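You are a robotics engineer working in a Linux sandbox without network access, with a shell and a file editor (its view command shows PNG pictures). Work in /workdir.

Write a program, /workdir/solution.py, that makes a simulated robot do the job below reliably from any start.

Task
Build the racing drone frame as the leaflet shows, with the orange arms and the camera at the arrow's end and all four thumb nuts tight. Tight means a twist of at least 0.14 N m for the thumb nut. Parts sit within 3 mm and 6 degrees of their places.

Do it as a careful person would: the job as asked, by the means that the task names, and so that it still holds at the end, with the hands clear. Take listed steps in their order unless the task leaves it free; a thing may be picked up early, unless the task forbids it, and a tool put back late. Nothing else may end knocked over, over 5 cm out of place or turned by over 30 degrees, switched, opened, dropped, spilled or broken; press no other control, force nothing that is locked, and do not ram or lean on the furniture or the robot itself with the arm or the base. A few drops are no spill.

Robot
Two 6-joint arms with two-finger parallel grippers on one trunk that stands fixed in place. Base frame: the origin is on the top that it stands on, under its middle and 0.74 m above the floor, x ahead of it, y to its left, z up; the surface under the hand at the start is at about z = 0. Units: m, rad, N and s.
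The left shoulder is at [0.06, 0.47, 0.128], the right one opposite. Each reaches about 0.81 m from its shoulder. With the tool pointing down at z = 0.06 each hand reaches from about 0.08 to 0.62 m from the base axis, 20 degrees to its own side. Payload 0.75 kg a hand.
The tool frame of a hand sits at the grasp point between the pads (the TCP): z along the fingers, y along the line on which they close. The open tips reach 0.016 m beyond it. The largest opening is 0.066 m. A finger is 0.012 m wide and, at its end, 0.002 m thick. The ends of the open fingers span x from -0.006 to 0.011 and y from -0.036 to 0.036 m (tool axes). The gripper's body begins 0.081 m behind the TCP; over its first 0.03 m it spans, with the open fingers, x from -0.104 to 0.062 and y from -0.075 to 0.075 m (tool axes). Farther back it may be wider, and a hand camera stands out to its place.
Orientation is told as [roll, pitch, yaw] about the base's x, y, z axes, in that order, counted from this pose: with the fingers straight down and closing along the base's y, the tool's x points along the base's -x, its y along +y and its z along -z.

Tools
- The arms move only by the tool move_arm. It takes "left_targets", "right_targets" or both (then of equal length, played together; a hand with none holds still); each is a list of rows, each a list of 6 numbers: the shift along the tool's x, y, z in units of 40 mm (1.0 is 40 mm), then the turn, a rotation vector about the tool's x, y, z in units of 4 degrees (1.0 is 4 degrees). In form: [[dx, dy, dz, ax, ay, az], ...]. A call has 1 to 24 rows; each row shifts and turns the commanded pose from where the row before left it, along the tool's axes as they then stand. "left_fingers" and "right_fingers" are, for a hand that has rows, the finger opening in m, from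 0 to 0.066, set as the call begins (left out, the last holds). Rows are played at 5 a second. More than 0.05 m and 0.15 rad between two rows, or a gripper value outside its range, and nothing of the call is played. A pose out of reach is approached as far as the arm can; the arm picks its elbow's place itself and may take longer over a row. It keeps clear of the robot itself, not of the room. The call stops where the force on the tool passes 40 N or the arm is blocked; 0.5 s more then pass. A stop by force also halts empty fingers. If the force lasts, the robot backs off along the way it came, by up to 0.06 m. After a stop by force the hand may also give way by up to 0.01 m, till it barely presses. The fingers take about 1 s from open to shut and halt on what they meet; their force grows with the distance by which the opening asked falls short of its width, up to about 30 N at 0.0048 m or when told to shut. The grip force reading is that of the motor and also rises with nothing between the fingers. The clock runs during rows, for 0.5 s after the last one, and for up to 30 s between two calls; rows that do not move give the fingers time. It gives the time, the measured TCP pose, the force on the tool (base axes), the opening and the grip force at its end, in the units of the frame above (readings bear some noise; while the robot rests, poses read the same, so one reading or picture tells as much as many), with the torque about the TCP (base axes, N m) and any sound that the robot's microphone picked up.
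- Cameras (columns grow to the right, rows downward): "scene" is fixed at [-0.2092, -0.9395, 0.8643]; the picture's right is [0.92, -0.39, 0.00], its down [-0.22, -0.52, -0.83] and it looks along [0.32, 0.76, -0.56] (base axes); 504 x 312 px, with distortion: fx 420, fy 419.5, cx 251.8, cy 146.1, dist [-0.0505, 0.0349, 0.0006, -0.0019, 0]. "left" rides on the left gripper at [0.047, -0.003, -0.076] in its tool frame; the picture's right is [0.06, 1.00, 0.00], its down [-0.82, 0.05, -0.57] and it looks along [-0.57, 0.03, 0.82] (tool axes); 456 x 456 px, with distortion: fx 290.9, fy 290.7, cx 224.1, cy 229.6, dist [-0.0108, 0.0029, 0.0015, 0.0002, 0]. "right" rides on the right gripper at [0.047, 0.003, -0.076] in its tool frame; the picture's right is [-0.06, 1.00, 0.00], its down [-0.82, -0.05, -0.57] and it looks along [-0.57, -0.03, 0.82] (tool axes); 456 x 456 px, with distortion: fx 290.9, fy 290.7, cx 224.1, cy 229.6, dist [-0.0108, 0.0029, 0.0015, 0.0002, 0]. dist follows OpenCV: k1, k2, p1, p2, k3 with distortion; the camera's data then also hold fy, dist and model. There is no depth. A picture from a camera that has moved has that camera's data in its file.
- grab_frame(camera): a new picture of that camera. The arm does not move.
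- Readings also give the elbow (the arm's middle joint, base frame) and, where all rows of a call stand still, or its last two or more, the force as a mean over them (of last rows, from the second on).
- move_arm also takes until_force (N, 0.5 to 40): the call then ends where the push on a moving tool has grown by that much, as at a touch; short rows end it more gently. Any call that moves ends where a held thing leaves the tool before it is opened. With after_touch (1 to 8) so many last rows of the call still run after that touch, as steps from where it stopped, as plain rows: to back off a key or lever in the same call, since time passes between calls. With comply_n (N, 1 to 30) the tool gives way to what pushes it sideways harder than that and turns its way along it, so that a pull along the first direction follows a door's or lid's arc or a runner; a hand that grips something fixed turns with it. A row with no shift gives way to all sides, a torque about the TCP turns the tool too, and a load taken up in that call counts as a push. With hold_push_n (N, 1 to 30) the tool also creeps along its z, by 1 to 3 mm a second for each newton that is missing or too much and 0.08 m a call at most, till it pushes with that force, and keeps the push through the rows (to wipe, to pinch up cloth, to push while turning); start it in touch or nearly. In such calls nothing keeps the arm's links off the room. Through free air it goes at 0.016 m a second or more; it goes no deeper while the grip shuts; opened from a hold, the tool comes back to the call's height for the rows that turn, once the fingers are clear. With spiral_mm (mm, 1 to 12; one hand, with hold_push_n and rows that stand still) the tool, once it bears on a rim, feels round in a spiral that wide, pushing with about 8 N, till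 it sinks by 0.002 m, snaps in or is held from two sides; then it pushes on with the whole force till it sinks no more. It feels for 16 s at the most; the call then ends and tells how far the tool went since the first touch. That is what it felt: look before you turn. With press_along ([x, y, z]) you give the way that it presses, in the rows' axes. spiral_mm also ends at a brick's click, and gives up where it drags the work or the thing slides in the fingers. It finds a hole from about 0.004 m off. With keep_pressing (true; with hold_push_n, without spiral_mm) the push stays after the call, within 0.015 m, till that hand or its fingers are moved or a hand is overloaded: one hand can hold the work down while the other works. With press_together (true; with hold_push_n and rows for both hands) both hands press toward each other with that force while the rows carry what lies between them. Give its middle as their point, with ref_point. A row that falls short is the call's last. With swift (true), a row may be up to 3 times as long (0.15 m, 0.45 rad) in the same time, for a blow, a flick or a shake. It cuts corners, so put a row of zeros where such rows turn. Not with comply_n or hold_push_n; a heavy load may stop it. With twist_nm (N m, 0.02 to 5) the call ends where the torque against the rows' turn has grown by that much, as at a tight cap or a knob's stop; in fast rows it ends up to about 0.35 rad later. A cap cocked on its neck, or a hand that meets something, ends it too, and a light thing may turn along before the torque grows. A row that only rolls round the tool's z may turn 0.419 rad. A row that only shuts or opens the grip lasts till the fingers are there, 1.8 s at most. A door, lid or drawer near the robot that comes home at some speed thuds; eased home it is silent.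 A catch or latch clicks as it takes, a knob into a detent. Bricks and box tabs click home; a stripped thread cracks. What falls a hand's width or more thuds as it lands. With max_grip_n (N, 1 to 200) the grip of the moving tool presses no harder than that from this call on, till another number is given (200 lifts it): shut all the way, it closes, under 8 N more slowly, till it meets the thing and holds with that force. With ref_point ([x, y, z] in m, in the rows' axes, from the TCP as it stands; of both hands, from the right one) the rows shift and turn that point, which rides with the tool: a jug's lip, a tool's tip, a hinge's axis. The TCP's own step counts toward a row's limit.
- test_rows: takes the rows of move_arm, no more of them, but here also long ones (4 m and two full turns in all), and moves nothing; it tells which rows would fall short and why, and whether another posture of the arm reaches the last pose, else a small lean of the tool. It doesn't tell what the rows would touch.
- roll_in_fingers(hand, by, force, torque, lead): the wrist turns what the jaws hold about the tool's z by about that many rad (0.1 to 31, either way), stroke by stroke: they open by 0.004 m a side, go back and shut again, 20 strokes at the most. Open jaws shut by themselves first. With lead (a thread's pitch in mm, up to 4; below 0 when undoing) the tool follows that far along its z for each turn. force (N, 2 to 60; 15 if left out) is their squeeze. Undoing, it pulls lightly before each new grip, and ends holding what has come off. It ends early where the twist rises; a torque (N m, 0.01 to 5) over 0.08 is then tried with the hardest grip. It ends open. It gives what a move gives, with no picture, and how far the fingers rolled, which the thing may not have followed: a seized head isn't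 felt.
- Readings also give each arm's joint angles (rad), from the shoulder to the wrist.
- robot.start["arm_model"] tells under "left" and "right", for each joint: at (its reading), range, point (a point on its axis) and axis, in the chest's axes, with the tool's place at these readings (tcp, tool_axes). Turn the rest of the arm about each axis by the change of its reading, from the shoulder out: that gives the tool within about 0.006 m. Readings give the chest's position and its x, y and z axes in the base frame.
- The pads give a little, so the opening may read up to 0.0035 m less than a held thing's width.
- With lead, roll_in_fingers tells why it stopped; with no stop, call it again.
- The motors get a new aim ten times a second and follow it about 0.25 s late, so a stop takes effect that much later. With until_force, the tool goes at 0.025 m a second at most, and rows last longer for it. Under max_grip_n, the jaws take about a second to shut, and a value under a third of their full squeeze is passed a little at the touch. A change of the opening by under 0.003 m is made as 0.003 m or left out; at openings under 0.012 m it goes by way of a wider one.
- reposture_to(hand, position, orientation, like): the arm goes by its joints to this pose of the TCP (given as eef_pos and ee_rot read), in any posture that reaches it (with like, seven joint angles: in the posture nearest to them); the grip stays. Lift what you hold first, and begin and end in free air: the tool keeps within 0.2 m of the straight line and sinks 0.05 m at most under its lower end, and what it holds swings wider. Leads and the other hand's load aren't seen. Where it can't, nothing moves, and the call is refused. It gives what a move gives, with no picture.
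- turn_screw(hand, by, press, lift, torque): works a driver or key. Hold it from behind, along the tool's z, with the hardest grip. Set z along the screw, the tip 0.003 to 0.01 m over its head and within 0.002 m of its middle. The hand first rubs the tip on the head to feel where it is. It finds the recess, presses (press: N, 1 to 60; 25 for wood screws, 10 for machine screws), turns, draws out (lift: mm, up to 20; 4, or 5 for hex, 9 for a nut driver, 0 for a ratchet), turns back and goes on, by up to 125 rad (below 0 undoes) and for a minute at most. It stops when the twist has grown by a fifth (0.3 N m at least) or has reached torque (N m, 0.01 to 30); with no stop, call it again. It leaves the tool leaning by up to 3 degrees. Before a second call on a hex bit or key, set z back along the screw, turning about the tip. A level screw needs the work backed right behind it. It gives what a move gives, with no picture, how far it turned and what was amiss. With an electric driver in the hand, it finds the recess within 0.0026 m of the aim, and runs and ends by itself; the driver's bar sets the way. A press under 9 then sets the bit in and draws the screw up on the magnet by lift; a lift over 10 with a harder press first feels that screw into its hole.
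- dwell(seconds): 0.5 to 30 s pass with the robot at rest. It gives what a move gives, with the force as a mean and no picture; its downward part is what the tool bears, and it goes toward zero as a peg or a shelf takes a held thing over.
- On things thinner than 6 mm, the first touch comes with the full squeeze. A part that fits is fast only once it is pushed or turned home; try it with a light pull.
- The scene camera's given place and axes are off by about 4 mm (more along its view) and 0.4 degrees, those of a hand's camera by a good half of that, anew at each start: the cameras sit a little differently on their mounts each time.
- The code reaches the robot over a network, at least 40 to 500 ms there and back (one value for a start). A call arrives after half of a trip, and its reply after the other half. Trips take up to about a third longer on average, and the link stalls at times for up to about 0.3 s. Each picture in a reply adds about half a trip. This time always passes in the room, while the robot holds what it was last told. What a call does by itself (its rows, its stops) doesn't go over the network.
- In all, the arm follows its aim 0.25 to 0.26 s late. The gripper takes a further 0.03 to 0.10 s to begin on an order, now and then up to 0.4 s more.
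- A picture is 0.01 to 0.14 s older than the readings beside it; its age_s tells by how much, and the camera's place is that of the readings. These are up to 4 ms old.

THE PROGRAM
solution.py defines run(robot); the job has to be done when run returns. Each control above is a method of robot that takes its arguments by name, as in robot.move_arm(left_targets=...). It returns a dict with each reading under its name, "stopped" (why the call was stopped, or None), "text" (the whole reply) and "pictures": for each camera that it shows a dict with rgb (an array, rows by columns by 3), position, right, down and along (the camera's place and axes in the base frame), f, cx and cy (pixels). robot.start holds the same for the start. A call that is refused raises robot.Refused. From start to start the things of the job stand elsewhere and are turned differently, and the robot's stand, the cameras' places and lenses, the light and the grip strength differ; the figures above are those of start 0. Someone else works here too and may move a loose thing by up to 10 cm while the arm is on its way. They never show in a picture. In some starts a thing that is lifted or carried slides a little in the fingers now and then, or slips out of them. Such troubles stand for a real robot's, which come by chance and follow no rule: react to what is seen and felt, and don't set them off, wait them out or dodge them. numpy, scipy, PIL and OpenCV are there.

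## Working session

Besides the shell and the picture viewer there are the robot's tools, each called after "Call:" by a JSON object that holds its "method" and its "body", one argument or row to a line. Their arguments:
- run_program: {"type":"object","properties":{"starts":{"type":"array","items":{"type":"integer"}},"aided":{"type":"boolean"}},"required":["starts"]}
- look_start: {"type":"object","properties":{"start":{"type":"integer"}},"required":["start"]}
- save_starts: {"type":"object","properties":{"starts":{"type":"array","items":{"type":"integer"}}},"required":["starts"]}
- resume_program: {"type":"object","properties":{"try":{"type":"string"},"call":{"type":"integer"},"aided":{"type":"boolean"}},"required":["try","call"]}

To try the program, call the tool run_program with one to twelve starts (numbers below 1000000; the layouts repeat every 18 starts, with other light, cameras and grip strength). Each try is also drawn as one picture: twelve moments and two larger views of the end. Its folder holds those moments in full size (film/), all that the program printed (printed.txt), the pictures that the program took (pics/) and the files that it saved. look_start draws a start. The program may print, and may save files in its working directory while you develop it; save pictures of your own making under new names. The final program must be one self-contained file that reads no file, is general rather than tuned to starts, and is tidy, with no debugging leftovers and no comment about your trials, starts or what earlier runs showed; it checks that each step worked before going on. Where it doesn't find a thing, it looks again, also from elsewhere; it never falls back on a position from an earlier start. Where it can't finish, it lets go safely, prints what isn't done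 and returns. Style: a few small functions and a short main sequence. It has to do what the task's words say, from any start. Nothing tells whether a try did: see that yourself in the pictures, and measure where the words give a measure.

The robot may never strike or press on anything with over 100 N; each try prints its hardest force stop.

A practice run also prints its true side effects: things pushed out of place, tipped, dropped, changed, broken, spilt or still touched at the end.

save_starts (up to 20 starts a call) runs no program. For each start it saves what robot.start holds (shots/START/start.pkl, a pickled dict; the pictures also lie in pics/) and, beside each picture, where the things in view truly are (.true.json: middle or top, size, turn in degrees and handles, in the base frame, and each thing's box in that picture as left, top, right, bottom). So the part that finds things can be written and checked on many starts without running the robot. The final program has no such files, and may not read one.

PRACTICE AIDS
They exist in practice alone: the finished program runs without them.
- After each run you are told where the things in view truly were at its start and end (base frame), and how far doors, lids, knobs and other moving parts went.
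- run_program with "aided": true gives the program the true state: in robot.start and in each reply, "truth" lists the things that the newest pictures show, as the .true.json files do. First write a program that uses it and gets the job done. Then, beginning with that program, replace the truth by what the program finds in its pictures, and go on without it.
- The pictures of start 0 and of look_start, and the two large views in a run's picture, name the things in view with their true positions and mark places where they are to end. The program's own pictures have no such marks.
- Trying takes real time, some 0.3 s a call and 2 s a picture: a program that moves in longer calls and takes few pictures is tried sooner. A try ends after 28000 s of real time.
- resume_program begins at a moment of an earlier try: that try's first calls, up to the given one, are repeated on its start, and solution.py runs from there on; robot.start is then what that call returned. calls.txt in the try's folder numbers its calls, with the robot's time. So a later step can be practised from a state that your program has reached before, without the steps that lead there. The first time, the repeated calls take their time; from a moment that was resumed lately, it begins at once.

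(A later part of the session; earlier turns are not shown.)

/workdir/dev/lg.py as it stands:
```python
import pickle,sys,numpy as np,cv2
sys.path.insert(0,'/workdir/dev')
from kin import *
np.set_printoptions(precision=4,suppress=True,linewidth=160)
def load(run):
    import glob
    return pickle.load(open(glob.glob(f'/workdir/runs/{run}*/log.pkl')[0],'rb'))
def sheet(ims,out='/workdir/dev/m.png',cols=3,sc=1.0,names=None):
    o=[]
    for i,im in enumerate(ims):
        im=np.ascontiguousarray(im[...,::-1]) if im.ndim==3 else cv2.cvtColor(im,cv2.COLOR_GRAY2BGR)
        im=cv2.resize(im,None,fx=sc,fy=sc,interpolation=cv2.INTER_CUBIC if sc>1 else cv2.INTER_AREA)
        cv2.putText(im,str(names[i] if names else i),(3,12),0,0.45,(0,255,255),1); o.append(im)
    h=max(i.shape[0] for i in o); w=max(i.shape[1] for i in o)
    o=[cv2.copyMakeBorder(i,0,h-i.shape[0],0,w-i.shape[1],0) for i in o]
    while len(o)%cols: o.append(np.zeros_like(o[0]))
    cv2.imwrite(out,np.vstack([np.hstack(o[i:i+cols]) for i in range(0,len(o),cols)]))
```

```bash
cd /workdir; cat runs/010_start9/printed.txt | cut -c1-130
```

```text
site [220.    15.     0.     0.     0.     3.14]
park top plate 0
  high   0.99 [  1.5  -0.4 -66.0 |  -8   -3  -23]
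  low    0.98 [  1.1   0.6 -18.2 |  -7    3   -2]
  at     0 [  0.5   0.1  -0.0 |   5    7   -4]
  shut   20.40 [  0.6   1.1   2.2 |  -2    7   -4]
  held   0.96 [  0.8   0.0   1.3 |  -6   -5   -4] 20.40
  over   0.96 [  0.8  -0.0   1.0 |  -5   -5  -39]
  down   0 [  0.9   1.1  -0.9 |   6   -4    1]
  left   0.99 [  1.4   1.4  -0.0 |  -1    1  -21]
plate 17
  high   0.95 [  2.9  -2.9 -68.2 |  20   -3  -24]
  low    0.94 [ -1.1   0.9 -39.5 |  -6   -5    0]
  at     0 [ -0.3  -0.8   0.2 |  -0   -4   -1]
  shut   3.60 [ -0.2  -0.7   0.5 |   2   -3   -1]
  held   0.88 [  0.1  -0.3   0.4 |  -2   -3    1] 3.60
  over   0.85 [  0.1  -0.3   0.3 |  -2   -4    1]
  down   0 [  0.6   0.6   4.3 |   8    2   -0]
  left   0.89 [ -0.2   1.5  -0.0 |  -0    0   16]
mount orange arm left 37
  high   0.95 [  0.3   2.2 -68.3 |   9   12  -14]
  low    0.87 [ -0.2  -2.3 -21.3 |   0    3    1]
  at     0 [  0.6   0.0   0.9 |   0    2   -1]
  shut   12.00 [  0.4   0.2   1.8 |  -1    2   -1]
  held   0.80 [  0.7   0.0  -0.2 |  -3  -24   -0] 12.00
  pre    0.90 0.70 [-41.7  -4.5  76.3 | -15   18    5] [0.25 0.26 0.25 3.69 3.33 2.57]
  high   0.98 0.69 [  1.6  -0.3  61.1 |   1    3   -0] [0.22 0.25 0.31 3.52 3.27 2.15]
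  step   [ -0.1  -1.1  54.4 |  -5    3   -0]
  hover  0.99 0.70 [ -0.9  -1.0  48.4 |  -6    3    1] [0.18 0.19 0.26 2.85 2.66 1.82]
  fix    [ -0.8  -0.1  47.3 |  -2    6    1]
  fix    [ -0.0   0.5  47.3 |   0    4    1]
  in     [  0.1   0.7  44.4 |   4   -0    1]
  on     0.94 0.68 [  0.6  -0.0  39.9 |   1    3   -1] [0.16 0.17 0.24 2.55 2.34 1.66]
  low    0.93 0.70 [  0.2  -0.5   4.4 |   1   -0    4] [0.17 0.17 0.23 2.32 2.14 1.83]
  step   [  0.1   0.0   2.4 |   1   -2   -3]
  seat   0.92 0.72 [  0.3   0.5   0.6 |   2   -2   -0] [0.15 0.15 0.19 2.06 1.89 1.59]
  free   0.97 0.78 [  0.6   0.4   0.6 |   0   -3    1] [0.21 0.21 0.21 2.42 2.35 2.5 ]
mount orange arm left 67
  high   0.96 [ -1.4  -1.6 -67.9 |  -3  -12    7]
  low    0.91 [  0.6   0.5 -23.4 |   4   -6    1]
  at     0 [  0.5   0.8  -0.4 |   1   -2   -1]
  shut   12.00 [  0.6   0.9  -0.3 |  -1   -3    4]
  held   0.79 [  0.8   0.1  -0.6 |  -6   54   -5] 12.00
  pre    0.84 0.71 [-42.2  -2.1  76.8 |  -5   -4    5] [0.24 0.25 0.24 3.53 3.19 2.52]
  high   1.00 0.71 [  0.4  -2.2  58.5 |  -8   -6    5] [0.23 0.24 0.37 3.65 3.32 2.58]
  step   [  0.8  -1.3  52.8 |  -1    7    0]
  hover  0.98 0.72 [ -2.1   0.1  48.5 |   5   -1    3] [0.19 0.19 0.3  3.01 2.7  2.16]
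  fix    [ -0.0  -0.4  46.6 |  -3   -1   -2]
  in     [ -1.2   1.0  45.5 |   1    8    0]
  on     0.94 0.70 [ -0.3   0.1  38.6 |  -3    5   -1] [0.18 0.17 0.26 2.68 2.6  1.91]
  low    0.96 0.74 [ -0.9   0.4   8.1 |  -7    1   -0] [0.17 0.17 0.22 2.38 2.21 1.93]
  step   [ -0.8  -0.8   3.0 |  -3    0   -1]
  seat   0.92 0.73 [ -0.8  -0.6   0.5 |  -3    2   -1] [0.16 0.16 0.19 2.11 1.97 1.68]
  free   0.99 0.80 [ -0.5  -0.4   0.4 |   2   -2    1] [0.23 0.22 0.22 2.35 2.27 2.8 ]
mount white arm left 98
  high   0.91 [  4.0  -3.5 -68.9 |   7   -1  -14]
  low    0.84 [ -0.3  -1.2 -19.8 |   1    9   -1]
  at     0 [  0.3  -0.8  -0.5 |   5    2    2]
  shut   12.00 [ -1.0   1.7  -0.3 |  -6   -5    2]
  held   0.79 [ -0.3   0.0  -2.0 | -22  -19   -9] 12.00
  pre    0.92 0.77 [-41.0  -2.9  76.8 |   4  -11    6] [0.24 0.24 0.24 3.51 2.92 2.37]
  high   0.93 0.81 [ -0.9   0.6  54.4 |  10   -5   -2] [0.24 0.21 0.87 3.28 3.08 2.75]
  step   [  0.3   0.8  51.6 |  -5   -2   -0]
  hover  1.00 0.83 [  0.1   0.1  49.8 |   1    5   -2] [0.23 0.18 0.9  2.9  2.72 2.43]
  in     [  1.0  -0.7  43.9 |  -6    2   -3]
  on     0.95 0.83 [ -0.4   0.3  39.1 |   4   -2    6] [0.22 0.17 0.81 2.63 2.58 2.24]
  low    0.92 0.85 [ -0.0  -1.0   6.6 |   3   -7    6] [0.21 0.17 0.56 2.44 2.12 2.2 ]
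  step   [  0.0  -1.1   3.8 |  -0   -1    6]
  seat   0.95 0.82 [  0.4   0.4  -1.0 |  -2   -2    2] [0.18 0.16 0.42 2.2  1.87 1.95]
  free   0.88 0.88 [ -0.3   0.3  -0.1 |   1   -3    4] [0.24 0.23 0.25 2.21 2.19 3.  ]
mount white arm left 128
  high   0.94 [ -3.7  -0.4 -114.6 |  -8   17   23]
  low    0.81 [  1.9  -0.0 -18.0 |  -3   25    8]
  at     0 [ -0.2  -0.4   0.9 |   1    0    1]
  shut   12.00 [  0.1  -1.0   0.1 |   3    0    1]
  held   0.78 [  0.4  -0.2  -1.5 |   3  -16   10] 12.00
  pre    0.87 0.77 [-41.5   7.4  79.2 |  31    0   17] [0.23 0.25 0.24 3.7  2.83 2.46]
  high   1.00 0.72 [  1.0   1.1  61.3 |   3  -10   -6] [0.22 0.24 0.43 3.42 2.75 1.96]
  step   [  2.2   0.1  52.1 |   2    1   -5]
  hover  0.91 0.74 [ -0.2   0.2  44.3 |   6   10    9] [0.19 0.19 0.53 2.87 2.66 1.89]
  in     [ -0.0   0.2  42.0 |   3    1    4]
  on     0.91 0.73 [  0.1  -0.7  42.2 |  -5    2   -1] [0.18 0.17 0.51 2.53 2.41 1.74]
  low    0.84 0.80 [  1.1  -0.3  10.2 |   1  -11    1] [0.2  0.17 0.5  2.33 2.15 1.98]
  step   [ -0.5  -0.2   4.0 |   2   -2   -8]
  seat   0.88 0.83 [  0.2  -0.3   1.4 |   1   -9   -6] [0.18 0.15 0.35 2.08 1.76 1.64]
  free   0.96 0.88 [ -0.2  -0.1  -0.1 |  -2   -4   -2] [0.24 0.23 0.24 2.14 2.07 2.8 ]
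mount camera deck left 159
  high   0.95 [ -1.0  -1.7 -74.0 |  10   -0    9]
  low    0.94 [  0.1  -0.3 -27.5 |   2    9    1]
  at     0 [ -0.4   0.2   0.3 |  -0   -1   -1]
  shut   29.00 [ -0.5  -0.0  -0.8 |  -0   -3   -8]
  held   0.91 [ -0.5  -0.0  -1.1 |  -1   -0   -1] 29.00
  pre    0.74 0.86 [ -3.7  -0.2  71.0 |  -0   15    9] [0.3  0.27 0.34 3.19 3.82 2.63]
  high   0.73 0.84 [ -0.9   0.5  55.5 |   7   -5    0] [0.24 0.23 0.28 3.05 3.3  2.05]
  step   [  0.5  -0.1  45.7 |   3   -3    1]
  hover  0.76 0.85 [  0.1  -0.1  40.9 |   4   -3    0] [0.19 0.18 0.21 2.4  2.42 1.78]
  in     [ -0.4  -0.3  35.4 |  -2   -0    1]
  on     0.71 0.85 [ -0.4  -0.2  30.4 |   2   -5    2] [0.16 0.16 0.18 2.08 1.99 1.61]
  low    0.65 0.84 [ -1.2   0.4   6.3 |  -2   13   -5] [0.16 0.16 0.17 1.87 1.81 1.67]
  step   [ -0.6   0.4   3.4 |   1    5   -5]
  seat   0.70 0.87 [ -0.9   0.5   0.0 |   5    7   -4] [0.15 0.15 0.15 1.66 1.6  1.5 ]
  free   0.68 0.93 [ -0.1   0.5   0.1 |   3    2   -4] [0.21 0.21 0.18 1.85 1.82 2.7 ]
mount spacer right 190
  high   0.78 [  4.2  -2.7 -66.7 | -11   17   21]
  low    0.75 [ -0.2   1.3 -23.1 |  -3    9   34]
  at     0 [  0.3  -1.1   0.1 |   2    4   -1]
  shut   11.00 [ -0.9  -0.2  -0.1 |  -3   -3   -1]
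  held   0.81 [ -0.5   0.1   1.3 |  -7  -24   -1] 11.00
  pre    0.86 0.86 [ -0.2  -1.0  65.5 |  -1  -10    4] [ 0.33  0.26  0.6   6.67  6.51 29.99]
  high   0.83 0.91 [  0.1  -0.4  50.5 |  -0   -6    5] [ 0.26  0.21  0.49  5.53  5.4  29.96]
  step   [ -0.9   0.3  43.7 |  -1    3   -4]
  hover  0.82 0.92 [ -0.5   0.1  40.2 |   0    1   -1] [ 0.23  0.18  0.42  4.85  4.64 29.95]
  in     [ -2.0  -0.7  37.7 |  -4   10   -1]
  on     0.69 0.75 [ -1.4   0.1  28.5 |  -1    8   -4] [ 0.21  0.18  0.38  4.75  4.21 29.94]
  low    0.44 0.53 [ -0.9   0.2   8.2 |   1    4    1] [ 0.56  0.47  0.56  4.96  4.43 29.97]
  step   [ -0.7   0.0   5.3 |   1    5    1]
  seat   0.42 0.53 [ -1.3  -0.0   5.1 |  -1    5    1] [ 0.61  0.51  0.59  4.98  4.41 29.98]
  free   0.67 0.44 [ -0.0   0.0  -0.0 |  -0    0    0] [ 2.49  2.48  0.24  2.24  2.28 40.07]
mount spacer right 223
  high   0.98 [ -0.2  -7.0 -71.8 |  18   13  107]
  low    0.95 [ -1.3  -0.4 -22.6 |   2    8   96]
  at     0 [ -0.2  -0.1  -0.5 |  -4   -1    3]
  shut   11.50 [  0.1  -0.2  -0.1 |  -1   -1    5]
  held   0.82 [ -0.7   0.1   1.0 |  -8  -30    5] 11.50
  pre    0.79 0.82 [ -7.9  -5.4  65.9 |   0   31   -6] [ 0.31  0.26  0.49  6.19  5.52 30.  ]
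  high   0.78 0.80 [ -1.3   0.1  43.6 |  13   14   -1] [ 0.25  0.22  0.42  5.15  4.55 29.96]
  step   [ -0.9   0.0  39.9 |   8    9    1]
  hover  0.79 0.76 [ -0.7  -0.6  38.7 |   1    7    1] [ 0.22  0.19  0.37  4.54  4.04 29.94]
  fix    [ -0.6  -0.8  38.8 |  -1    2   -0]
  fix    [ -0.9  -0.6  38.5 |  -3   -2   -3]
  fix    [  1.2   0.6  40.6 |  -1   -2   -0]
  fix    [  1.9   0.1  39.9 |  -4   -8    3]
  in     [  2.3  -0.2  39.6 |  -7   -5    4]
  on     0.76 0.54 [ -1.2  -0.2  28.3 |  -4    3   -0] [ 0.22  0.19  0.36  4.47  3.96 29.94]
  low    0.62 0.56 [ -3.0   0.3   8.3 |  -2   -3   -9] [ 0.21  0.19  0.33  4.43  3.79 29.94]
  step   [ -2.9  -0.0   4.5 |  -4    4   -4]
  seat   0.50 0.47 [ -2.3  -0.9   4.7 | -10   -0   -1] [ 0.2   0.18  0.32  4.4   3.74 29.93]
  free   0.65 0.44 [ -0.0   0.1  -0.0 |  -0    0   -0] [ 2.47  2.48  0.24  2.26  2.23 40.07]
mount spacer right 258
  high   0.98 [  3.6  -0.5 -71.9 | -21    9    3]
  low    0.91 [ -1.2  -1.8 -23.9 |  -5   -7 -136]
  at     0 [ -0.5  -0.2  -0.2 |  -1   -3    6]
  shut   11.00 [ -0.5  -0.4   1.2 |  -0   -3    6]
  held   0.93 [ -1.5  -0.0   2.8 |  -4  -18    7] 11.00
  pre    0.71 0.77 [  0.6  -1.7  58.3 |   9   32    4] [ 0.28  0.27  0.46  6.49  5.19 30.07]
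  high   0.72 0.80 [ -0.2   1.0  47.3 | -10   -5    3] [ 0.24  0.21  0.39  5.27  4.3  30.  ]
  step   [ -0.1  -0.7  43.8 |  -3   -2    3]
  hover  0.73 0.85 [  1.4   0.4  41.7 |   3   -9   -4] [ 0.21  0.19  0.35  4.57  3.77 29.97]
  fix    [ -1.0  -0.2  37.8 |  -2    5    1]
  fix    [ -0.1   0.2  38.1 |  -0    3   -6]
  in     [  0.5   0.6  38.2 |   4   -6   -3]
  on     0.71 0.74 [ -1.6   0.1  28.6 |   2   -0    5] [ 0.2   0.18  0.32  4.42  3.53 29.96]
  low    0.56 0.52 [ -2.0   0.7   8.5 |   2    4   -0] [ 0.2   0.19  0.3   4.39  3.43 29.96]
  step   [ -0.9   0.7   3.8 |  -1    2   -0]
  seat   0.47 0.50 [ -0.6   0.7   3.0 |   1   -1   -0] [ 0.33  0.3   0.4   4.44  3.54 29.96]
  free   0.60 0.48 [ -0.3  -0.1  -0.0 |   0    0   -1] [ 2.47  2.46  0.24  2.2   2.23 40.05]
mount spacer right 288
  high   1.00 [  1.7   5.0 -109.5 | -27  -10   40]
  low    0.91 [ -1.6  -2.4 -19.6 |   0    9  -87]
  at     0 [  0.0   0.6  -1.2 |  -5   -1   -3]
  shut   11.00 [ -0.6  -0.1   0.8 |  -0   -3    4]
  held   0.93 [ -0.4  -0.1  -0.1 | -14  -36    4] 11.00
  pre    0.69 0.80 [  4.0  -1.2  71.2 |   9  -13  -20] [ 0.29  0.27  0.5   6.61  5.75 29.87]
  high   0.68 0.80 [  0.9  -0.8  50.2 |   7  -10   -5] [ 0.25  0.22  0.45  5.46  4.8  29.76]
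  step   [ -0.4   0.8  42.7 |   4   -3   -3]
  hover  0.68 0.87 [  0.4   0.5  40.3 |  -0   -4   -7] [ 0.22  0.19  0.4   4.74  4.17 29.72]
  fix    [ -0.3   0.7  39.7 |   1    1   -0]
  fix    [ -0.6   0.3  39.1 |   2    1    1]
  fix    [ -0.8   0.1  38.8 |   2    1    1]
  fix    [ -0.9   0.0  38.7 |   2    1    1]
  in     [ -1.7   0.2  33.6 |  -4    3    1]
  on     0.63 0.74 [ -1.6  -0.0  30.2 |  -0    3    2] [ 0.21  0.18  0.36  4.51  3.84 29.7 ]
  low    0.45 0.41 [  0.3  -1.7  10.5 |   5    0    5] [ 0.55  0.68  0.67  5.19  4.21 29.74]
  step   [  0.1  -1.1   6.5 |   3    0    5]
  seat   0.35 0.42 [ -0.3  -0.8   5.6 |   5    5    3] [ 0.58  0.73  0.7   5.3   4.26 29.75]
  free   0.68 0.40 [  0.0  -0.0   0.0 |   0   -0    0] [ 2.46  2.47  0.24  2.22  2.19 40.05]
mount top plate right 319
  high   0.98 [ -1.8  -0.7 -69.4 |  -9   16   -9]
  low    0.98 [  0.2  -2.0 -19.9 |  -3   -3   -1]
  at     0 [  0.1   0.7  -0.3 |   1    1   -1]
  shut   20.40 [  0.0   1.0  -0.8 |   1    1    4]
  held   0.95 [  0.3  -0.1  -1.9 |  -3    0    2] 20.40
  pre    0.72 0.93 [ -0.7  -2.6  40.4 |  -7    7    2] [0.3  0.26 0.33 3.58 3.91 2.59]
  high   0.68 0.94 [ -4.6  -2.3  28.0 |  -6    3   -1] [0.24 0.21 0.26 3.04 3.72 2.02]
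  step   [ -1.0  -0.7  19.3 |  -4    0   -2]
  hover  0.63 0.94 [ -0.5  -0.8  16.6 |  -6    1    0] [0.2  0.18 0.24 2.64 2.79 1.81]
  fix    [ -0.2   0.1  14.1 |  -1   -1    0]
  in     [  0.4   0.3  10.8 |   1   -1    2]
  on     0.62 0.82 [  0.1   0.5   6.0 |   1    8    0] [0.17 0.16 0.19 2.36 2.08 1.64]
  low    0.65 0.83 [  0.3   0.7   7.9 |   1    1   -4] [0.15 0.15 0.17 2.12 1.81 1.47]
  step   [  0.3   0.6   4.1 |   1    3    2]
  seat   0.65 0.89 [  0.1   0.5  -0.1 |   0    7    2] [0.15 0.15 0.16 1.96 1.62 1.44]
  free   0.73 0.96 [  0.6   0.3   0.2 |  -0   -1    1] [0.21 0.21 0.18 1.93 1.86 2.87]
mount thumb nut right 351
  high   0.91 [  2.0   0.1 -69.0 | -12   21   15]
  low    0.82 [  2.6   0.0 -21.8 |  -4    1   13]
  at     0 [ -0.2   0.4   0.6 |  -2   -1    4]
  shut   18.20 [ -0.6   0.0   1.1 |  -2   -2    4]
  held   0.64 [ -0.1  -0.1   0.4 |  10   44   16] 18.20
  pre    0.82 0.86 [  2.8   3.2  38.8 |   8  -72   37] [ 0.31  0.28  0.39 13.48 12.82 25.91]
  high   0.74 0.84 [ -0.3   1.2  21.7 |   5  -14   15] [ 0.25  0.23  0.32 10.73  8.11 24.09]
  step   [ -0.4   0.6  15.8 |  -1   -1   -2]
  hover  0.70 0.75 [  1.1  -0.4  13.3 |   3    5   -5] [ 0.23  0.2   0.29  9.44  6.83 22.74]
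  fix    [  0.5  -0.4  12.8 |   3    0    4]
  fix    [ -1.4  -1.4  12.8 |  -6    4   -0]
  fix    [ -0.2   0.5  12.7 |   2   -1   -0]
  in     [ -0.2  -0.2   7.4 |  -1    2   -1]
  on     0.77 0.76 [ -0.6  -0.3   5.4 |  -0    2    7] [ 0.22  0.19  0.27  8.71  6.21 21.63]
calls 375 pics 117 real 390 cpu 19
```

View /workdir/runs/010_start9/film.png

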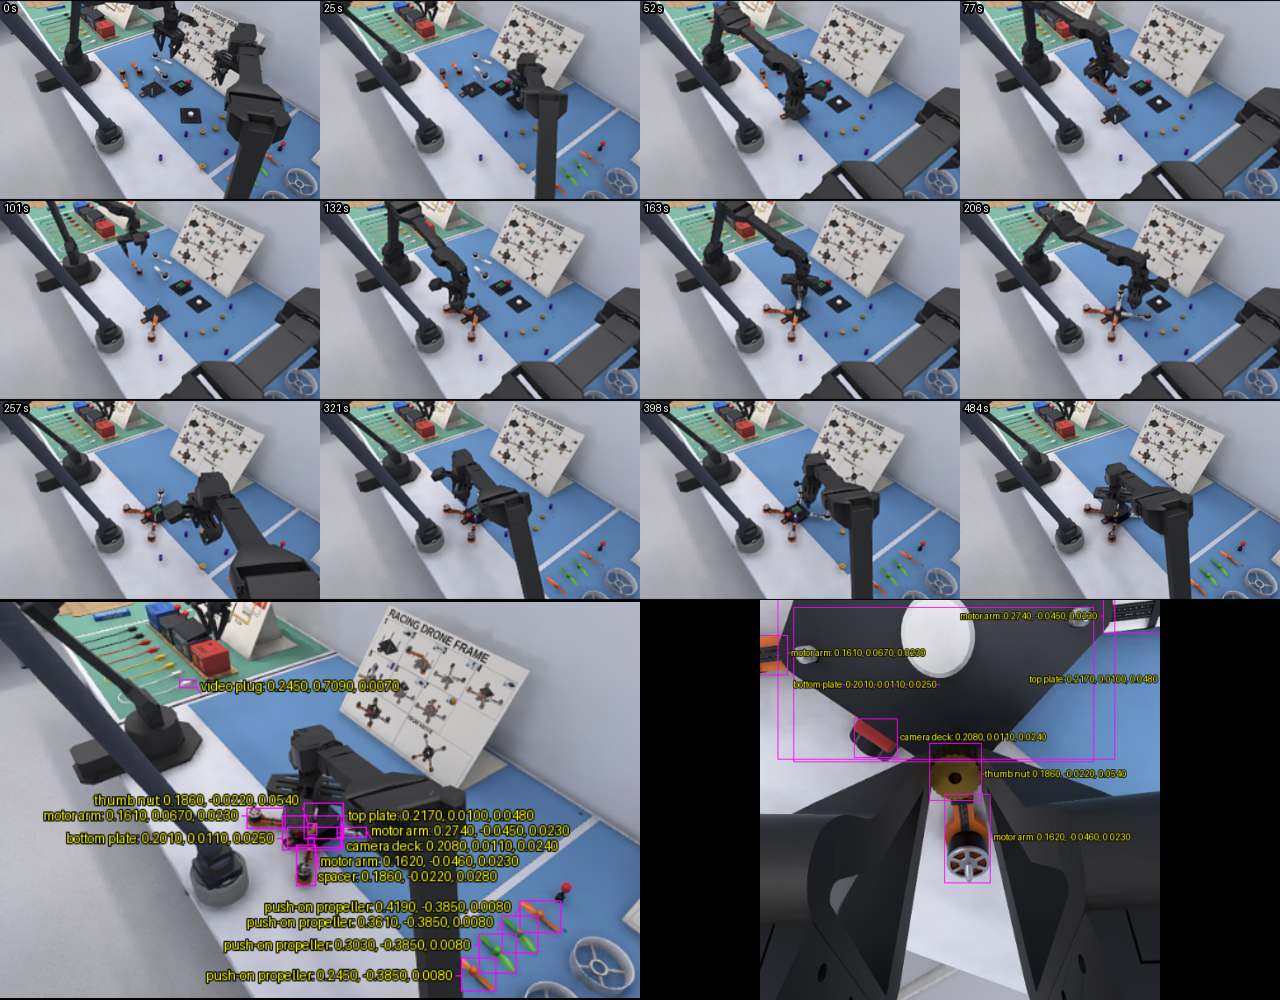

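```bash
cd /workdir; tail -5 runs/010_start9/calls.txt | cut -c1-250; cat > solution.py <<'E'
import numpy as np
def tr(robot):
    r=robot.grab_frame(camera='right')
    for t in r['truth']:
        if t['name'] in('thumb nut','top plate'): print('   ',{k:v for k,v in t.items() if k not in('box','size')})
def run(robot):
    print(list(robot.start)); print(robot.start['text']); tr(robot)
    for i in range(5):
        r=robot.roll_in_fingers(hand='right',by=12,force=15,torque=0.2,lead=0.8); print(r['text']); print({k:v for k,v in r.items() if k not in('text','pictures','truth') and not k.startswith(('left','right','chest'))}); tr(robot)
        if r['stopped']: break
E
```

```text
371 479.8 s move_arm
372 480.9 s move_arm
373 481.9 s move_arm
374 483.1 s move_arm
375 483.4 s grab_frame
```

Call:
{"method": "resume_program", "body": {
  "try": "010_start9",
  "call": 375,
  "aided": true
}}

```text
start 9: the program ran to its end; ended at 525 s after 3 calls; force stops 0; side effects: racer nut2 is still touched; picture: runs/011_start9/film.png
truly, at the start (base frame, m): bottom plate middle [0.276, 0.148, 0.025], turned -85.0 degrees; motor arm middle [0.217, 0.287, 0.021], turned 70.0 degrees; motor arm middle [0.312, 0.329, 0.021], turned -102.0 degrees; motor arm middle [0.39, 0.229, 0.021], turned -97.0 degrees; motor arm middle [0.464, 0.319, 0.021], turned 109.0 degrees; camera deck middle [0.415, 0.088, 0.011], turned 92.0 degrees; top plate middle [0.327, -0.071, 0.008], turned 143.0 degrees; spacer middle [0.493, -0.137, 0.012], turned -1.0 degrees; spacer middle [0.308, -0.282, 0.012], turned -148.0 degrees; spacer middle [0.244, -0.139, 0.012], turned -29.0 degrees; spacer middle [0.107, -0.166, 0.012], turned -153.0 degrees; thumb nut middle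 [0.356, -0.182, 0.007], turned -69.0 degrees; thumb nut middle [0.203, -0.273, 0.007], turned -99.0 degrees; thumb nut middle [0.424, -0.156, 0.007], turned -81.0 degrees; thumb nut middle [0.303, -0.166, 0.007], turned -70.0 degrees; push-on propeller middle [0.361, -0.385, 0.008], turned -98.0 degrees
truly, at the end (base frame, m): bottom plate middle [0.201, 0.01, 0.025], turned -89.0 degrees; motor arm middle [0.162, -0.046, 0.023], turned -134.0 degrees; motor arm middle [0.161, 0.067, 0.023], turned 134.0 degrees; motor arm middle [0.272, 0.068, 0.023], turned 47.0 degrees; motor arm middle [0.274, -0.045, 0.023], turned -44.0 degrees; camera deck middle [0.208, 0.01, 0.024], turned -89.0 degrees; top plate middle [0.217, 0.01, 0.048], turned -179.0 degrees; spacer middle [0.186, -0.023, 0.028], turned -131.0 degrees; thumb nut middle [0.186, -0.022, 0.053], turned -168.0 degrees; video plug middle [0.245, 0.709, 0.007], turned -90.0 degrees; push-on propeller middle [0.245, -0.385, 0.008], turned -84.0 degrees; push-on propeller middle [0.303, -0.385, 0.008], turned -95.0 degrees; push-on propeller middle [0.361, -0.385, 0.008], turned -98.0 degrees; push-on propeller middle [0.419, -0.385, 0.008], turned -86.0 degrees
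['stopped', 'text', 'time', 'left_eef_pos', 'left_ee_rot', 'left_force', 'left_torque', 'left_grip_width', 'left_grasp_force', 'left_joint angles', 'left_elbow', 'right_eef_pos', 'right_ee_rot', 'right_force', 'right_torque', 'right_grip_width', 'right_grasp_force', 'right_joint angles', 'right_elbow', 'chest position', 'chest axes', 'taken', 'truth', 'pictures', 'arm_model']
taken
    {'name': 'top plate', 'centre': [0.217, 0.01, 0.048], 'yaw': -179.0, 'tilt': 0, 'foot_top_z': [0.04, 0.056]}
    {'name': 'thumb nut', 'centre': [0.356, -0.182, 0.007], 'yaw': -69.0, 'tilt': 0, 'foot_top_z': [0.0, 0.013]}
    {'name': 'thumb nut', 'centre': [0.186, -0.022, 0.054], 'yaw': -156.0, 'tilt': 0, 'foot_top_z': [0.047, 0.06]}
    {'name': 'thumb nut', 'centre': [0.424, -0.156, 0.007], 'yaw': -81.0, 'tilt': 0, 'foot_top_z': [0.0, 0.013]}
    {'name': 'thumb nut', 'centre': [0.303, -0.166, 0.007], 'yaw': -70.0, 'tilt': 0, 'foot_top_z': [0.0, 0.013]}
time: 524.7
left_eef_pos: [0.2551, 0.4734, 0.2536]
left_ee_rot: [0.002, 0.004, -0.014]
left_force: [0.3, 0.6, 0.3]
left_torque: [-0.04, -0.02, -0.02]
left_grip_width: 0.041
left_grasp_force: 0.0
left_joint angles: [-0.014, -0.534, 0.0, 1.983, -0.002, 1.698, -0.03]
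left_elbow: [-0.042, 0.4688, 0.4169]
right_eef_pos: [0.1867, -0.0217, 0.0737]
right_ee_rot: [0.005, -0.007, -1.333]
right_force: [3.1, 9.6, 5.4]
right_torque: [-0.32, 0.13, 0.01]
right_grip_width: 0.0185
right_grasp_force: 16.3
right_joint angles: [1.299, 0.447, 0.0, 1.461, -0.009, 1.236, 2.634]
right_elbow: [0.1091, -0.2931, 0.3732]
chest position: [0.0002, -0.0002, 0.1279]
chest axes: [[1.0, 0.0, 0.0], [0.0, 1.0, 0.0], [0.0, 0.0, 1.0]]
fingers rolled: 6.597
strokes: 6
stopped: the arm has no room for the strokes
{'stopped': 'the arm has no room for the strokes', 'time': 524.7, 'fingers rolled': 6.597, 'strokes': 6}
    {'name': 'top plate', 'centre': [0.217, 0.01, 0.048], 'yaw': -179.0, 'tilt': 0, 'foot_top_z': [0.04, 0.056]}
    {'name': 'thumb nut', 'centre': [0.356, -0.182, 0.007], 'yaw': -69.0, 'tilt': 0, 'foot_top_z': [0.0, 0.013]}
    {'name': 'thumb nut', 'centre': [0.186, -0.022, 0.053], 'yaw': -168.0, 'tilt': 0, 'foot_top_z': [0.046, 0.059]}
    {'name': 'thumb nut', 'centre': [0.424, -0.156, 0.007], 'yaw': -81.0, 'tilt': 0, 'foot_top_z': [0.0, 0.013]}
    {'name': 'thumb nut', 'centre': [0.303, -0.166, 0.007], 'yaw': -70.0, 'tilt': 0, 'foot_top_z': [0.0, 0.013]}
```

```bash
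cd /workdir; cat > solution.py <<'E'
import numpy as np
def tr(robot):
    r=robot.grab_frame(camera='right')
    for t in r['truth']:
        if t['name'] in('thumb nut','top plate') and t['centre'][2]>0.03: print('   ',{k:v for k,v in t.items() if k not in('box','size')})
def sh(r): print({k.replace('right_',''):v for k,v in r.items() if k not in('text','pictures','truth','right_elbow') and not k.startswith(('left','chest'))})
def run(robot):
    sh(robot.move_arm(right_targets=[[0]*6],right_fingers=0.028))
    sh(robot.move_arm(right_targets=[[0,0,0,0,0,-5.5]]*7))
    for i in range(5):
        r=robot.roll_in_fingers(hand='right',by=10,force=15,torque=0.2,lead=0.8); sh(r); print(r['text'].split('\n')[-3:]); tr(robot)
        if r['stopped']: break
E
```

```text
(no output)
```

Call:
{"method": "resume_program", "body": {
  "try": "010_start9",
  "call": 375,
  "aided": true
}}

```text
start 9: the program ran to its end; ended at 535 s after 4 calls; force stops 0; side effects: racer nut2 is still touched; picture: runs/012_start9/film.png
truly, at the start (base frame, m): bottom plate middle [0.276, 0.148, 0.025], turned -85.0 degrees; motor arm middle [0.217, 0.287, 0.021], turned 70.0 degrees; motor arm middle [0.312, 0.329, 0.021], turned -102.0 degrees; motor arm middle [0.39, 0.229, 0.021], turned -97.0 degrees; motor arm middle [0.464, 0.319, 0.021], turned 109.0 degrees; camera deck middle [0.415, 0.088, 0.011], turned 92.0 degrees; top plate middle [0.327, -0.071, 0.008], turned 143.0 degrees; spacer middle [0.493, -0.137, 0.012], turned -1.0 degrees; spacer middle [0.308, -0.282, 0.012], turned -148.0 degrees; spacer middle [0.244, -0.139, 0.012], turned -29.0 degrees; spacer middle [0.107, -0.166, 0.012], turned -153.0 degrees; thumb nut middle [0.356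, -0.182, 0.007], turned -69.0 degrees; thumb nut middle [0.203, -0.273, 0.007], turned -99.0 degrees; thumb nut middle [0.424, -0.156, 0.007], turned -81.0 degrees; thumb nut middle [0.303, -0.166, 0.007], turned -70.0 degrees; push-on propeller middle [0.361, -0.385, 0.008], turned -98.0 degrees
truly, at the end (base frame, m): bottom plate middle [0.2, 0.009, 0.025], turned -89.0 degrees; motor arm middle [0.16, -0.047, 0.023], turned -135.0 degrees; motor arm middle [0.16, 0.066, 0.023], turned 134.0 degrees; motor arm middle [0.273, -0.046, 0.023], turned -44.0 degrees; camera deck middle [0.207, 0.009, 0.024], turned -89.0 degrees; top plate middle [0.216, 0.009, 0.048], turned -179.0 degrees; spacer middle [0.185, -0.023, 0.028], turned -131.0 degrees; thumb nut middle [0.185, -0.023, 0.053], turned 116.0 degrees; thumb nut middle [0.303, -0.166, 0.007], turned -70.0 degrees; video plug middle [0.245, 0.709, 0.007], turned -90.0 degrees; push-on propeller middle [0.245, -0.385, 0.008], turned -84.0 degrees; push-on propeller middle [0.303, -0.385, 0.008], turned -95.0 degrees; push-on propeller middle [0.361, -0.385, 0.008], turned -98.0 degrees; push-on propeller middle [0.419, -0.385, 0.008], turned -86.0 degrees
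{'stopped': None, 'time': 485.6, 'eef_pos': [0.1865, -0.0225, 0.068], 'ee_rot': [0.009, 0.014, -2.416], 'force': [-2.5, -7.2, -2.3], 'mean force': [-1.91, -6.88, -2.74], 'torque': [0.29, -0.15, 0.0], 'grip_width': 0.0281, 'grasp_force': 0.0, 'joint angles': [1.302, 0.443, 0.0, 1.487, -0.016, 1.204, -2.562], "right joints allow a turn about the tool's z of": [5.585, -0.349]}
{'stopped': None, 'time': 486.8, 'eef_pos': [0.1855, -0.0232, 0.0649], 'ee_rot': [0.021, 0.009, -1.915], 'force': [0.7, 3.8, 4.6], 'torque': [-0.26, 0.13, -0.08], 'grip_width': 0.0281, 'grasp_force': 0.2, 'joint angles': [1.306, 0.445, 0.0, 1.494, -0.023, 1.194, -3.054], 'right hand out of reach, approached as far as the arm can': 'row 2 (row 2: joint 6 at its end (1 is at the shoulder); short by 0.002 m and 0.262 rad)', "right joints allow a turn about the tool's z of": [6.109, 0.0]}
{'stopped': 'the arm has no room for the strokes', 'time': 534.7, 'eef_pos': [0.1855, -0.0233, 0.0649], 'ee_rot': [0.007, -0.016, -1.026], 'force': [2.9, 7.2, 2.2], 'torque': [-0.29, 0.17, 0.05], 'grip_width': 0.0192, 'grasp_force': 12.7, 'joint angles': [1.304, 0.452, 0.0, 1.484, -0.016, 1.21, 2.335], 'fingers rolled': 7.749, 'strokes': 7}
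['fingers rolled: 7.749', 'strokes: 7', 'stopped: the arm has no room for the strokes']
    {'name': 'top plate', 'centre': [0.216, 0.009, 0.048], 'yaw': -179.0, 'tilt': 0, 'foot_top_z': [0.04, 0.056]}
    {'name': 'thumb nut', 'centre': [0.185, -0.023, 0.053], 'yaw': 116.0, 'tilt': 0, 'foot_top_z': [0.046, 0.059]}
```

```bash
cd /workdir; cat > solution.py <<'E'
import numpy as np
def tr(robot):
    r=robot.grab_frame(camera='right')
    print('     ',[(t['name'],t['centre'],t['yaw']) for t in r['truth'] if t['name'] in('thumb nut','top plate') and t['centre'][2]>0.03])
def sh(n,r):
    print(n,r['time'],r['right_eef_pos'],r['right_ee_rot'][:2],'F',r['right_force'],'Tz',r['right_torque'][2],'w',r['right_grip_width'],r['right_grasp_force'],'q',r['right_joint angles'][-1],{k:v for k,v in r.items() if v and k not in('text','pictures','truth','time') and not k.startswith(('left','chest','right_','right j','right m'))}); return r
def run(robot):
    q=robot.start['right_joint angles'][-1]
    def roll(to,**k):
        n=int(abs(to-q)/0.41)+1; return robot.move_arm(right_targets=[[0,0,0,0,0,np.degrees(to-q)/4/n]]*n,**k)
    for i in range(9):
        r=sh('turn',roll(2.7,twist_nm=0.1)); q=r['right_joint angles'][-1]
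        if r['stopped']: break
        robot.move_arm(right_targets=[[0]*6],right_fingers=0.028)
        r=sh('back',roll(-2.7)); q=r['right_joint angles'][-1]; tr(robot)
        sh('shut',robot.move_arm(right_targets=[[0]*6],right_fingers=0))
    tr(robot)
    for i in range(10):
        r=sh('more',roll(q+0.07)); q=r['right_joint angles'][-1]
        if i%3==0: tr(robot)
        if abs(r['right_torque'][2])>0.35: break
E
```

```text
(no output)
```

Call:
{"method": "resume_program", "body": {
  "try": "010_start9",
  "call": 375,
  "aided": true
}}

```text
start 9: the program ran to its end; ended at 537 s after 31 calls; force stops 0; side effects: racer top is still touched; racer nut2 is still touched; picture: runs/013_start9/film.png
truly, at the start (base frame, m): bottom plate middle [0.276, 0.148, 0.025], turned -85.0 degrees; motor arm middle [0.217, 0.287, 0.021], turned 70.0 degrees; motor arm middle [0.312, 0.329, 0.021], turned -102.0 degrees; motor arm middle [0.39, 0.229, 0.021], turned -97.0 degrees; motor arm middle [0.464, 0.319, 0.021], turned 109.0 degrees; camera deck middle [0.415, 0.088, 0.011], turned 92.0 degrees; top plate middle [0.327, -0.071, 0.008], turned 143.0 degrees; spacer middle [0.493, -0.137, 0.012], turned -1.0 degrees; spacer middle [0.308, -0.282, 0.012], turned -148.0 degrees; spacer middle [0.244, -0.139, 0.012], turned -29.0 degrees; spacer middle [0.107, -0.166, 0.012], turned -153.0 degrees; thumb nut middle [0.356, -0.182, 0.007], turned -69.0 degrees; thumb nut middle [0.203, -0.273, 0.007], turned -99.0 degrees; thumb nut middle [0.424, -0.156, 0.007], turned -81.0 degrees; thumb nut middle [0.303, -0.166, 0.007], turned -70.0 degrees; push-on propeller middle [0.361, -0.385, 0.008], turned -98.0 degrees
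truly, at the end (base frame, m): bottom plate middle [0.2, 0.006, 0.025], turned -94.0 degrees; motor arm middle [0.156, -0.047, 0.023], turned -139.0 degrees; motor arm middle [0.163, 0.065, 0.023], turned 132.0 degrees; motor arm middle [0.269, -0.054, 0.023], turned -47.0 degrees; camera deck middle [0.207, 0.006, 0.024], turned -94.0 degrees; top plate middle [0.216, 0.005, 0.048], turned 176.0 degrees; spacer middle [0.186, 0.039, 0.028], turned 84.0 degrees; spacer middle [0.182, -0.025, 0.028], turned -136.0 degrees; thumb nut middle [0.356, -0.182, 0.007], turned -69.0 degrees; thumb nut middle [0.182, -0.025, 0.051], turned 93.0 degrees; thumb nut middle [0.303, -0.166, 0.007], turned -70.0 degrees; video plug middle [0.245, 0.709, 0.007], turned -90.0 degrees; push-on propeller middle [0.245, -0.385, 0.008], turned -84.0 degrees; push-on propeller middle [0.303, -0.385, 0.008], turned -95.0 degrees; push-on propeller middle [0.361, -0.385, 0.008], turned -98.0 degrees; push-on propeller middle [0.419, -0.385, 0.008], turned -86.0 degrees
     [('top plate', [0.216, 0.008, 0.048], 179.0), ('thumb nut', [0.184, -0.023, 0.052], -43.0)]
shut 506.8 [0.1841, -0.0245, 0.0606] [0.016, 0.004] F [-3.0, -7.5, 0.4] Tz -0.09 w 0.0182 32.8 q -2.688 {}
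turn 511.2 [0.1844, -0.0253, 0.06] [0.012, -0.014] F [-4.1, -13.7, -1.1] Tz 0.07 w 0.0182 33.6 q 2.674 {}
back 517.0 [0.1847, -0.0249, 0.0597] [0.018, 0.003] F [0.3, 1.2, 0.9] Tz -0.06 w 0.0283 0.1 q -2.677 {}
      [('top plate', [0.216, 0.007, 0.048], 179.0), ('thumb nut', [0.184, -0.024, 0.052], 12.0)]
shut 518.7 [0.1844, -0.0246, 0.0596] [0.016, 0.003] F [0.9, 3.0, 4.1] Tz 0.01 w 0.0187 32.8 q -2.679 {}
turn 524.4 [0.1833, -0.0249, 0.0595] [-0.007, -0.012] F [-1.5, -3.7, -3.2] Tz -0.07 w 0.0187 32.9 q 1.524 {'stopped': 'stopped in row 12 (right hand): the torque grew by the amount asked; the commanded pose is now the measured one', 'stopped in row 12 (right hand)': 'the torque grew by the amount asked; the commanded pose is now the measured one'}
      [('top plate', [0.216, 0.005, 0.048], 177.0), ('thumb nut', [0.183, -0.025, 0.051], 132.0)]
more 525.9 [0.1834, -0.0249, 0.0595] [-0.007, -0.014] F [1.0, 4.2, 0.6] Tz 0.11 w 0.0187 32.9 q 1.569 {}
      [('top plate', [0.216, 0.005, 0.048], 177.0), ('thumb nut', [0.183, -0.025, 0.051], 129.0)]
more 527.3 [0.1832, -0.0249, 0.0594] [-0.007, -0.014] F [1.9, 4.1, 1.2] Tz 0.11 w 0.0187 33.0 q 1.637 {}
more 528.4 [0.1832, -0.0249, 0.0594] [-0.005, -0.014] F [-0.6, -2.0, -0.4] Tz 0.14 w 0.0187 32.9 q 1.71 {}
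more 529.4 [0.1831, -0.0248, 0.0594] [-0.004, -0.014] F [-0.7, -0.9, 0.0] Tz 0.13 w 0.0187 32.8 q 1.775 {}
      [('top plate', [0.217, 0.005, 0.048], 177.0), ('thumb nut', [0.182, -0.025, 0.051], 117.0)]
more 530.9 [0.183, -0.0247, 0.0594] [-0.004, -0.014] F [-0.5, 0.5, 0.7] Tz 0.15 w 0.0187 33.4 q 1.847 {}
more 532.0 [0.183, -0.0247, 0.0594] [-0.002, -0.014] F [0.6, 4.7, 0.7] Tz 0.1 w 0.0187 33.2 q 1.923 {}
more 533.1 [0.1829, -0.0247, 0.0594] [-0.002, -0.014] F [1.5, 4.3, 2.0] Tz 0.1 w 0.0187 32.7 q 1.986 {}
      [('top plate', [0.217, 0.005, 0.048], 176.0), ('thumb nut', [0.182, -0.025, 0.051], 105.0)]
more 534.5 [0.1829, -0.0247, 0.0593] [0.0, -0.014] F [-2.0, -6.6, -4.0] Tz 0.11 w 0.0187 32.7 q 2.059 {}
more 535.5 [0.1828, -0.0247, 0.0593] [0.0, -0.014] F [0.8, 3.7, 1.3] Tz 0.09 w 0.0187 32.8 q 2.126 {}
more 536.5 [0.1827, -0.0247, 0.0592] [0.002, -0.014] F [1.0, 6.8, 2.9] Tz 0.1 w 0.0187 32.4 q 2.197 {}
      [('top plate', [0.216, 0.005, 0.048], 176.0), ('thumb nut', [0.182, -0.025, 0.051], 93.0)]
```

```bash
cd /workdir/dev; cat > s3.py <<'E'
from eng import *
st,L=load(sys.argv[1]); idx=[i for i,e in enumerate(L) if e[0]=='grab_frame' and int(sys.argv[2])<=i<int(sys.argv[3])]
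h=int(sys.argv[4]) if len(sys.argv)>4 else 456
sheet([list(L[i][2]['pictures'].values())[0]['rgb'][:h] for i in idx],cols=4,sc=1,names=[i+1 for i in idx])
E
python s3.py 010_start9 196 262 330
```

```text
(no output)
```

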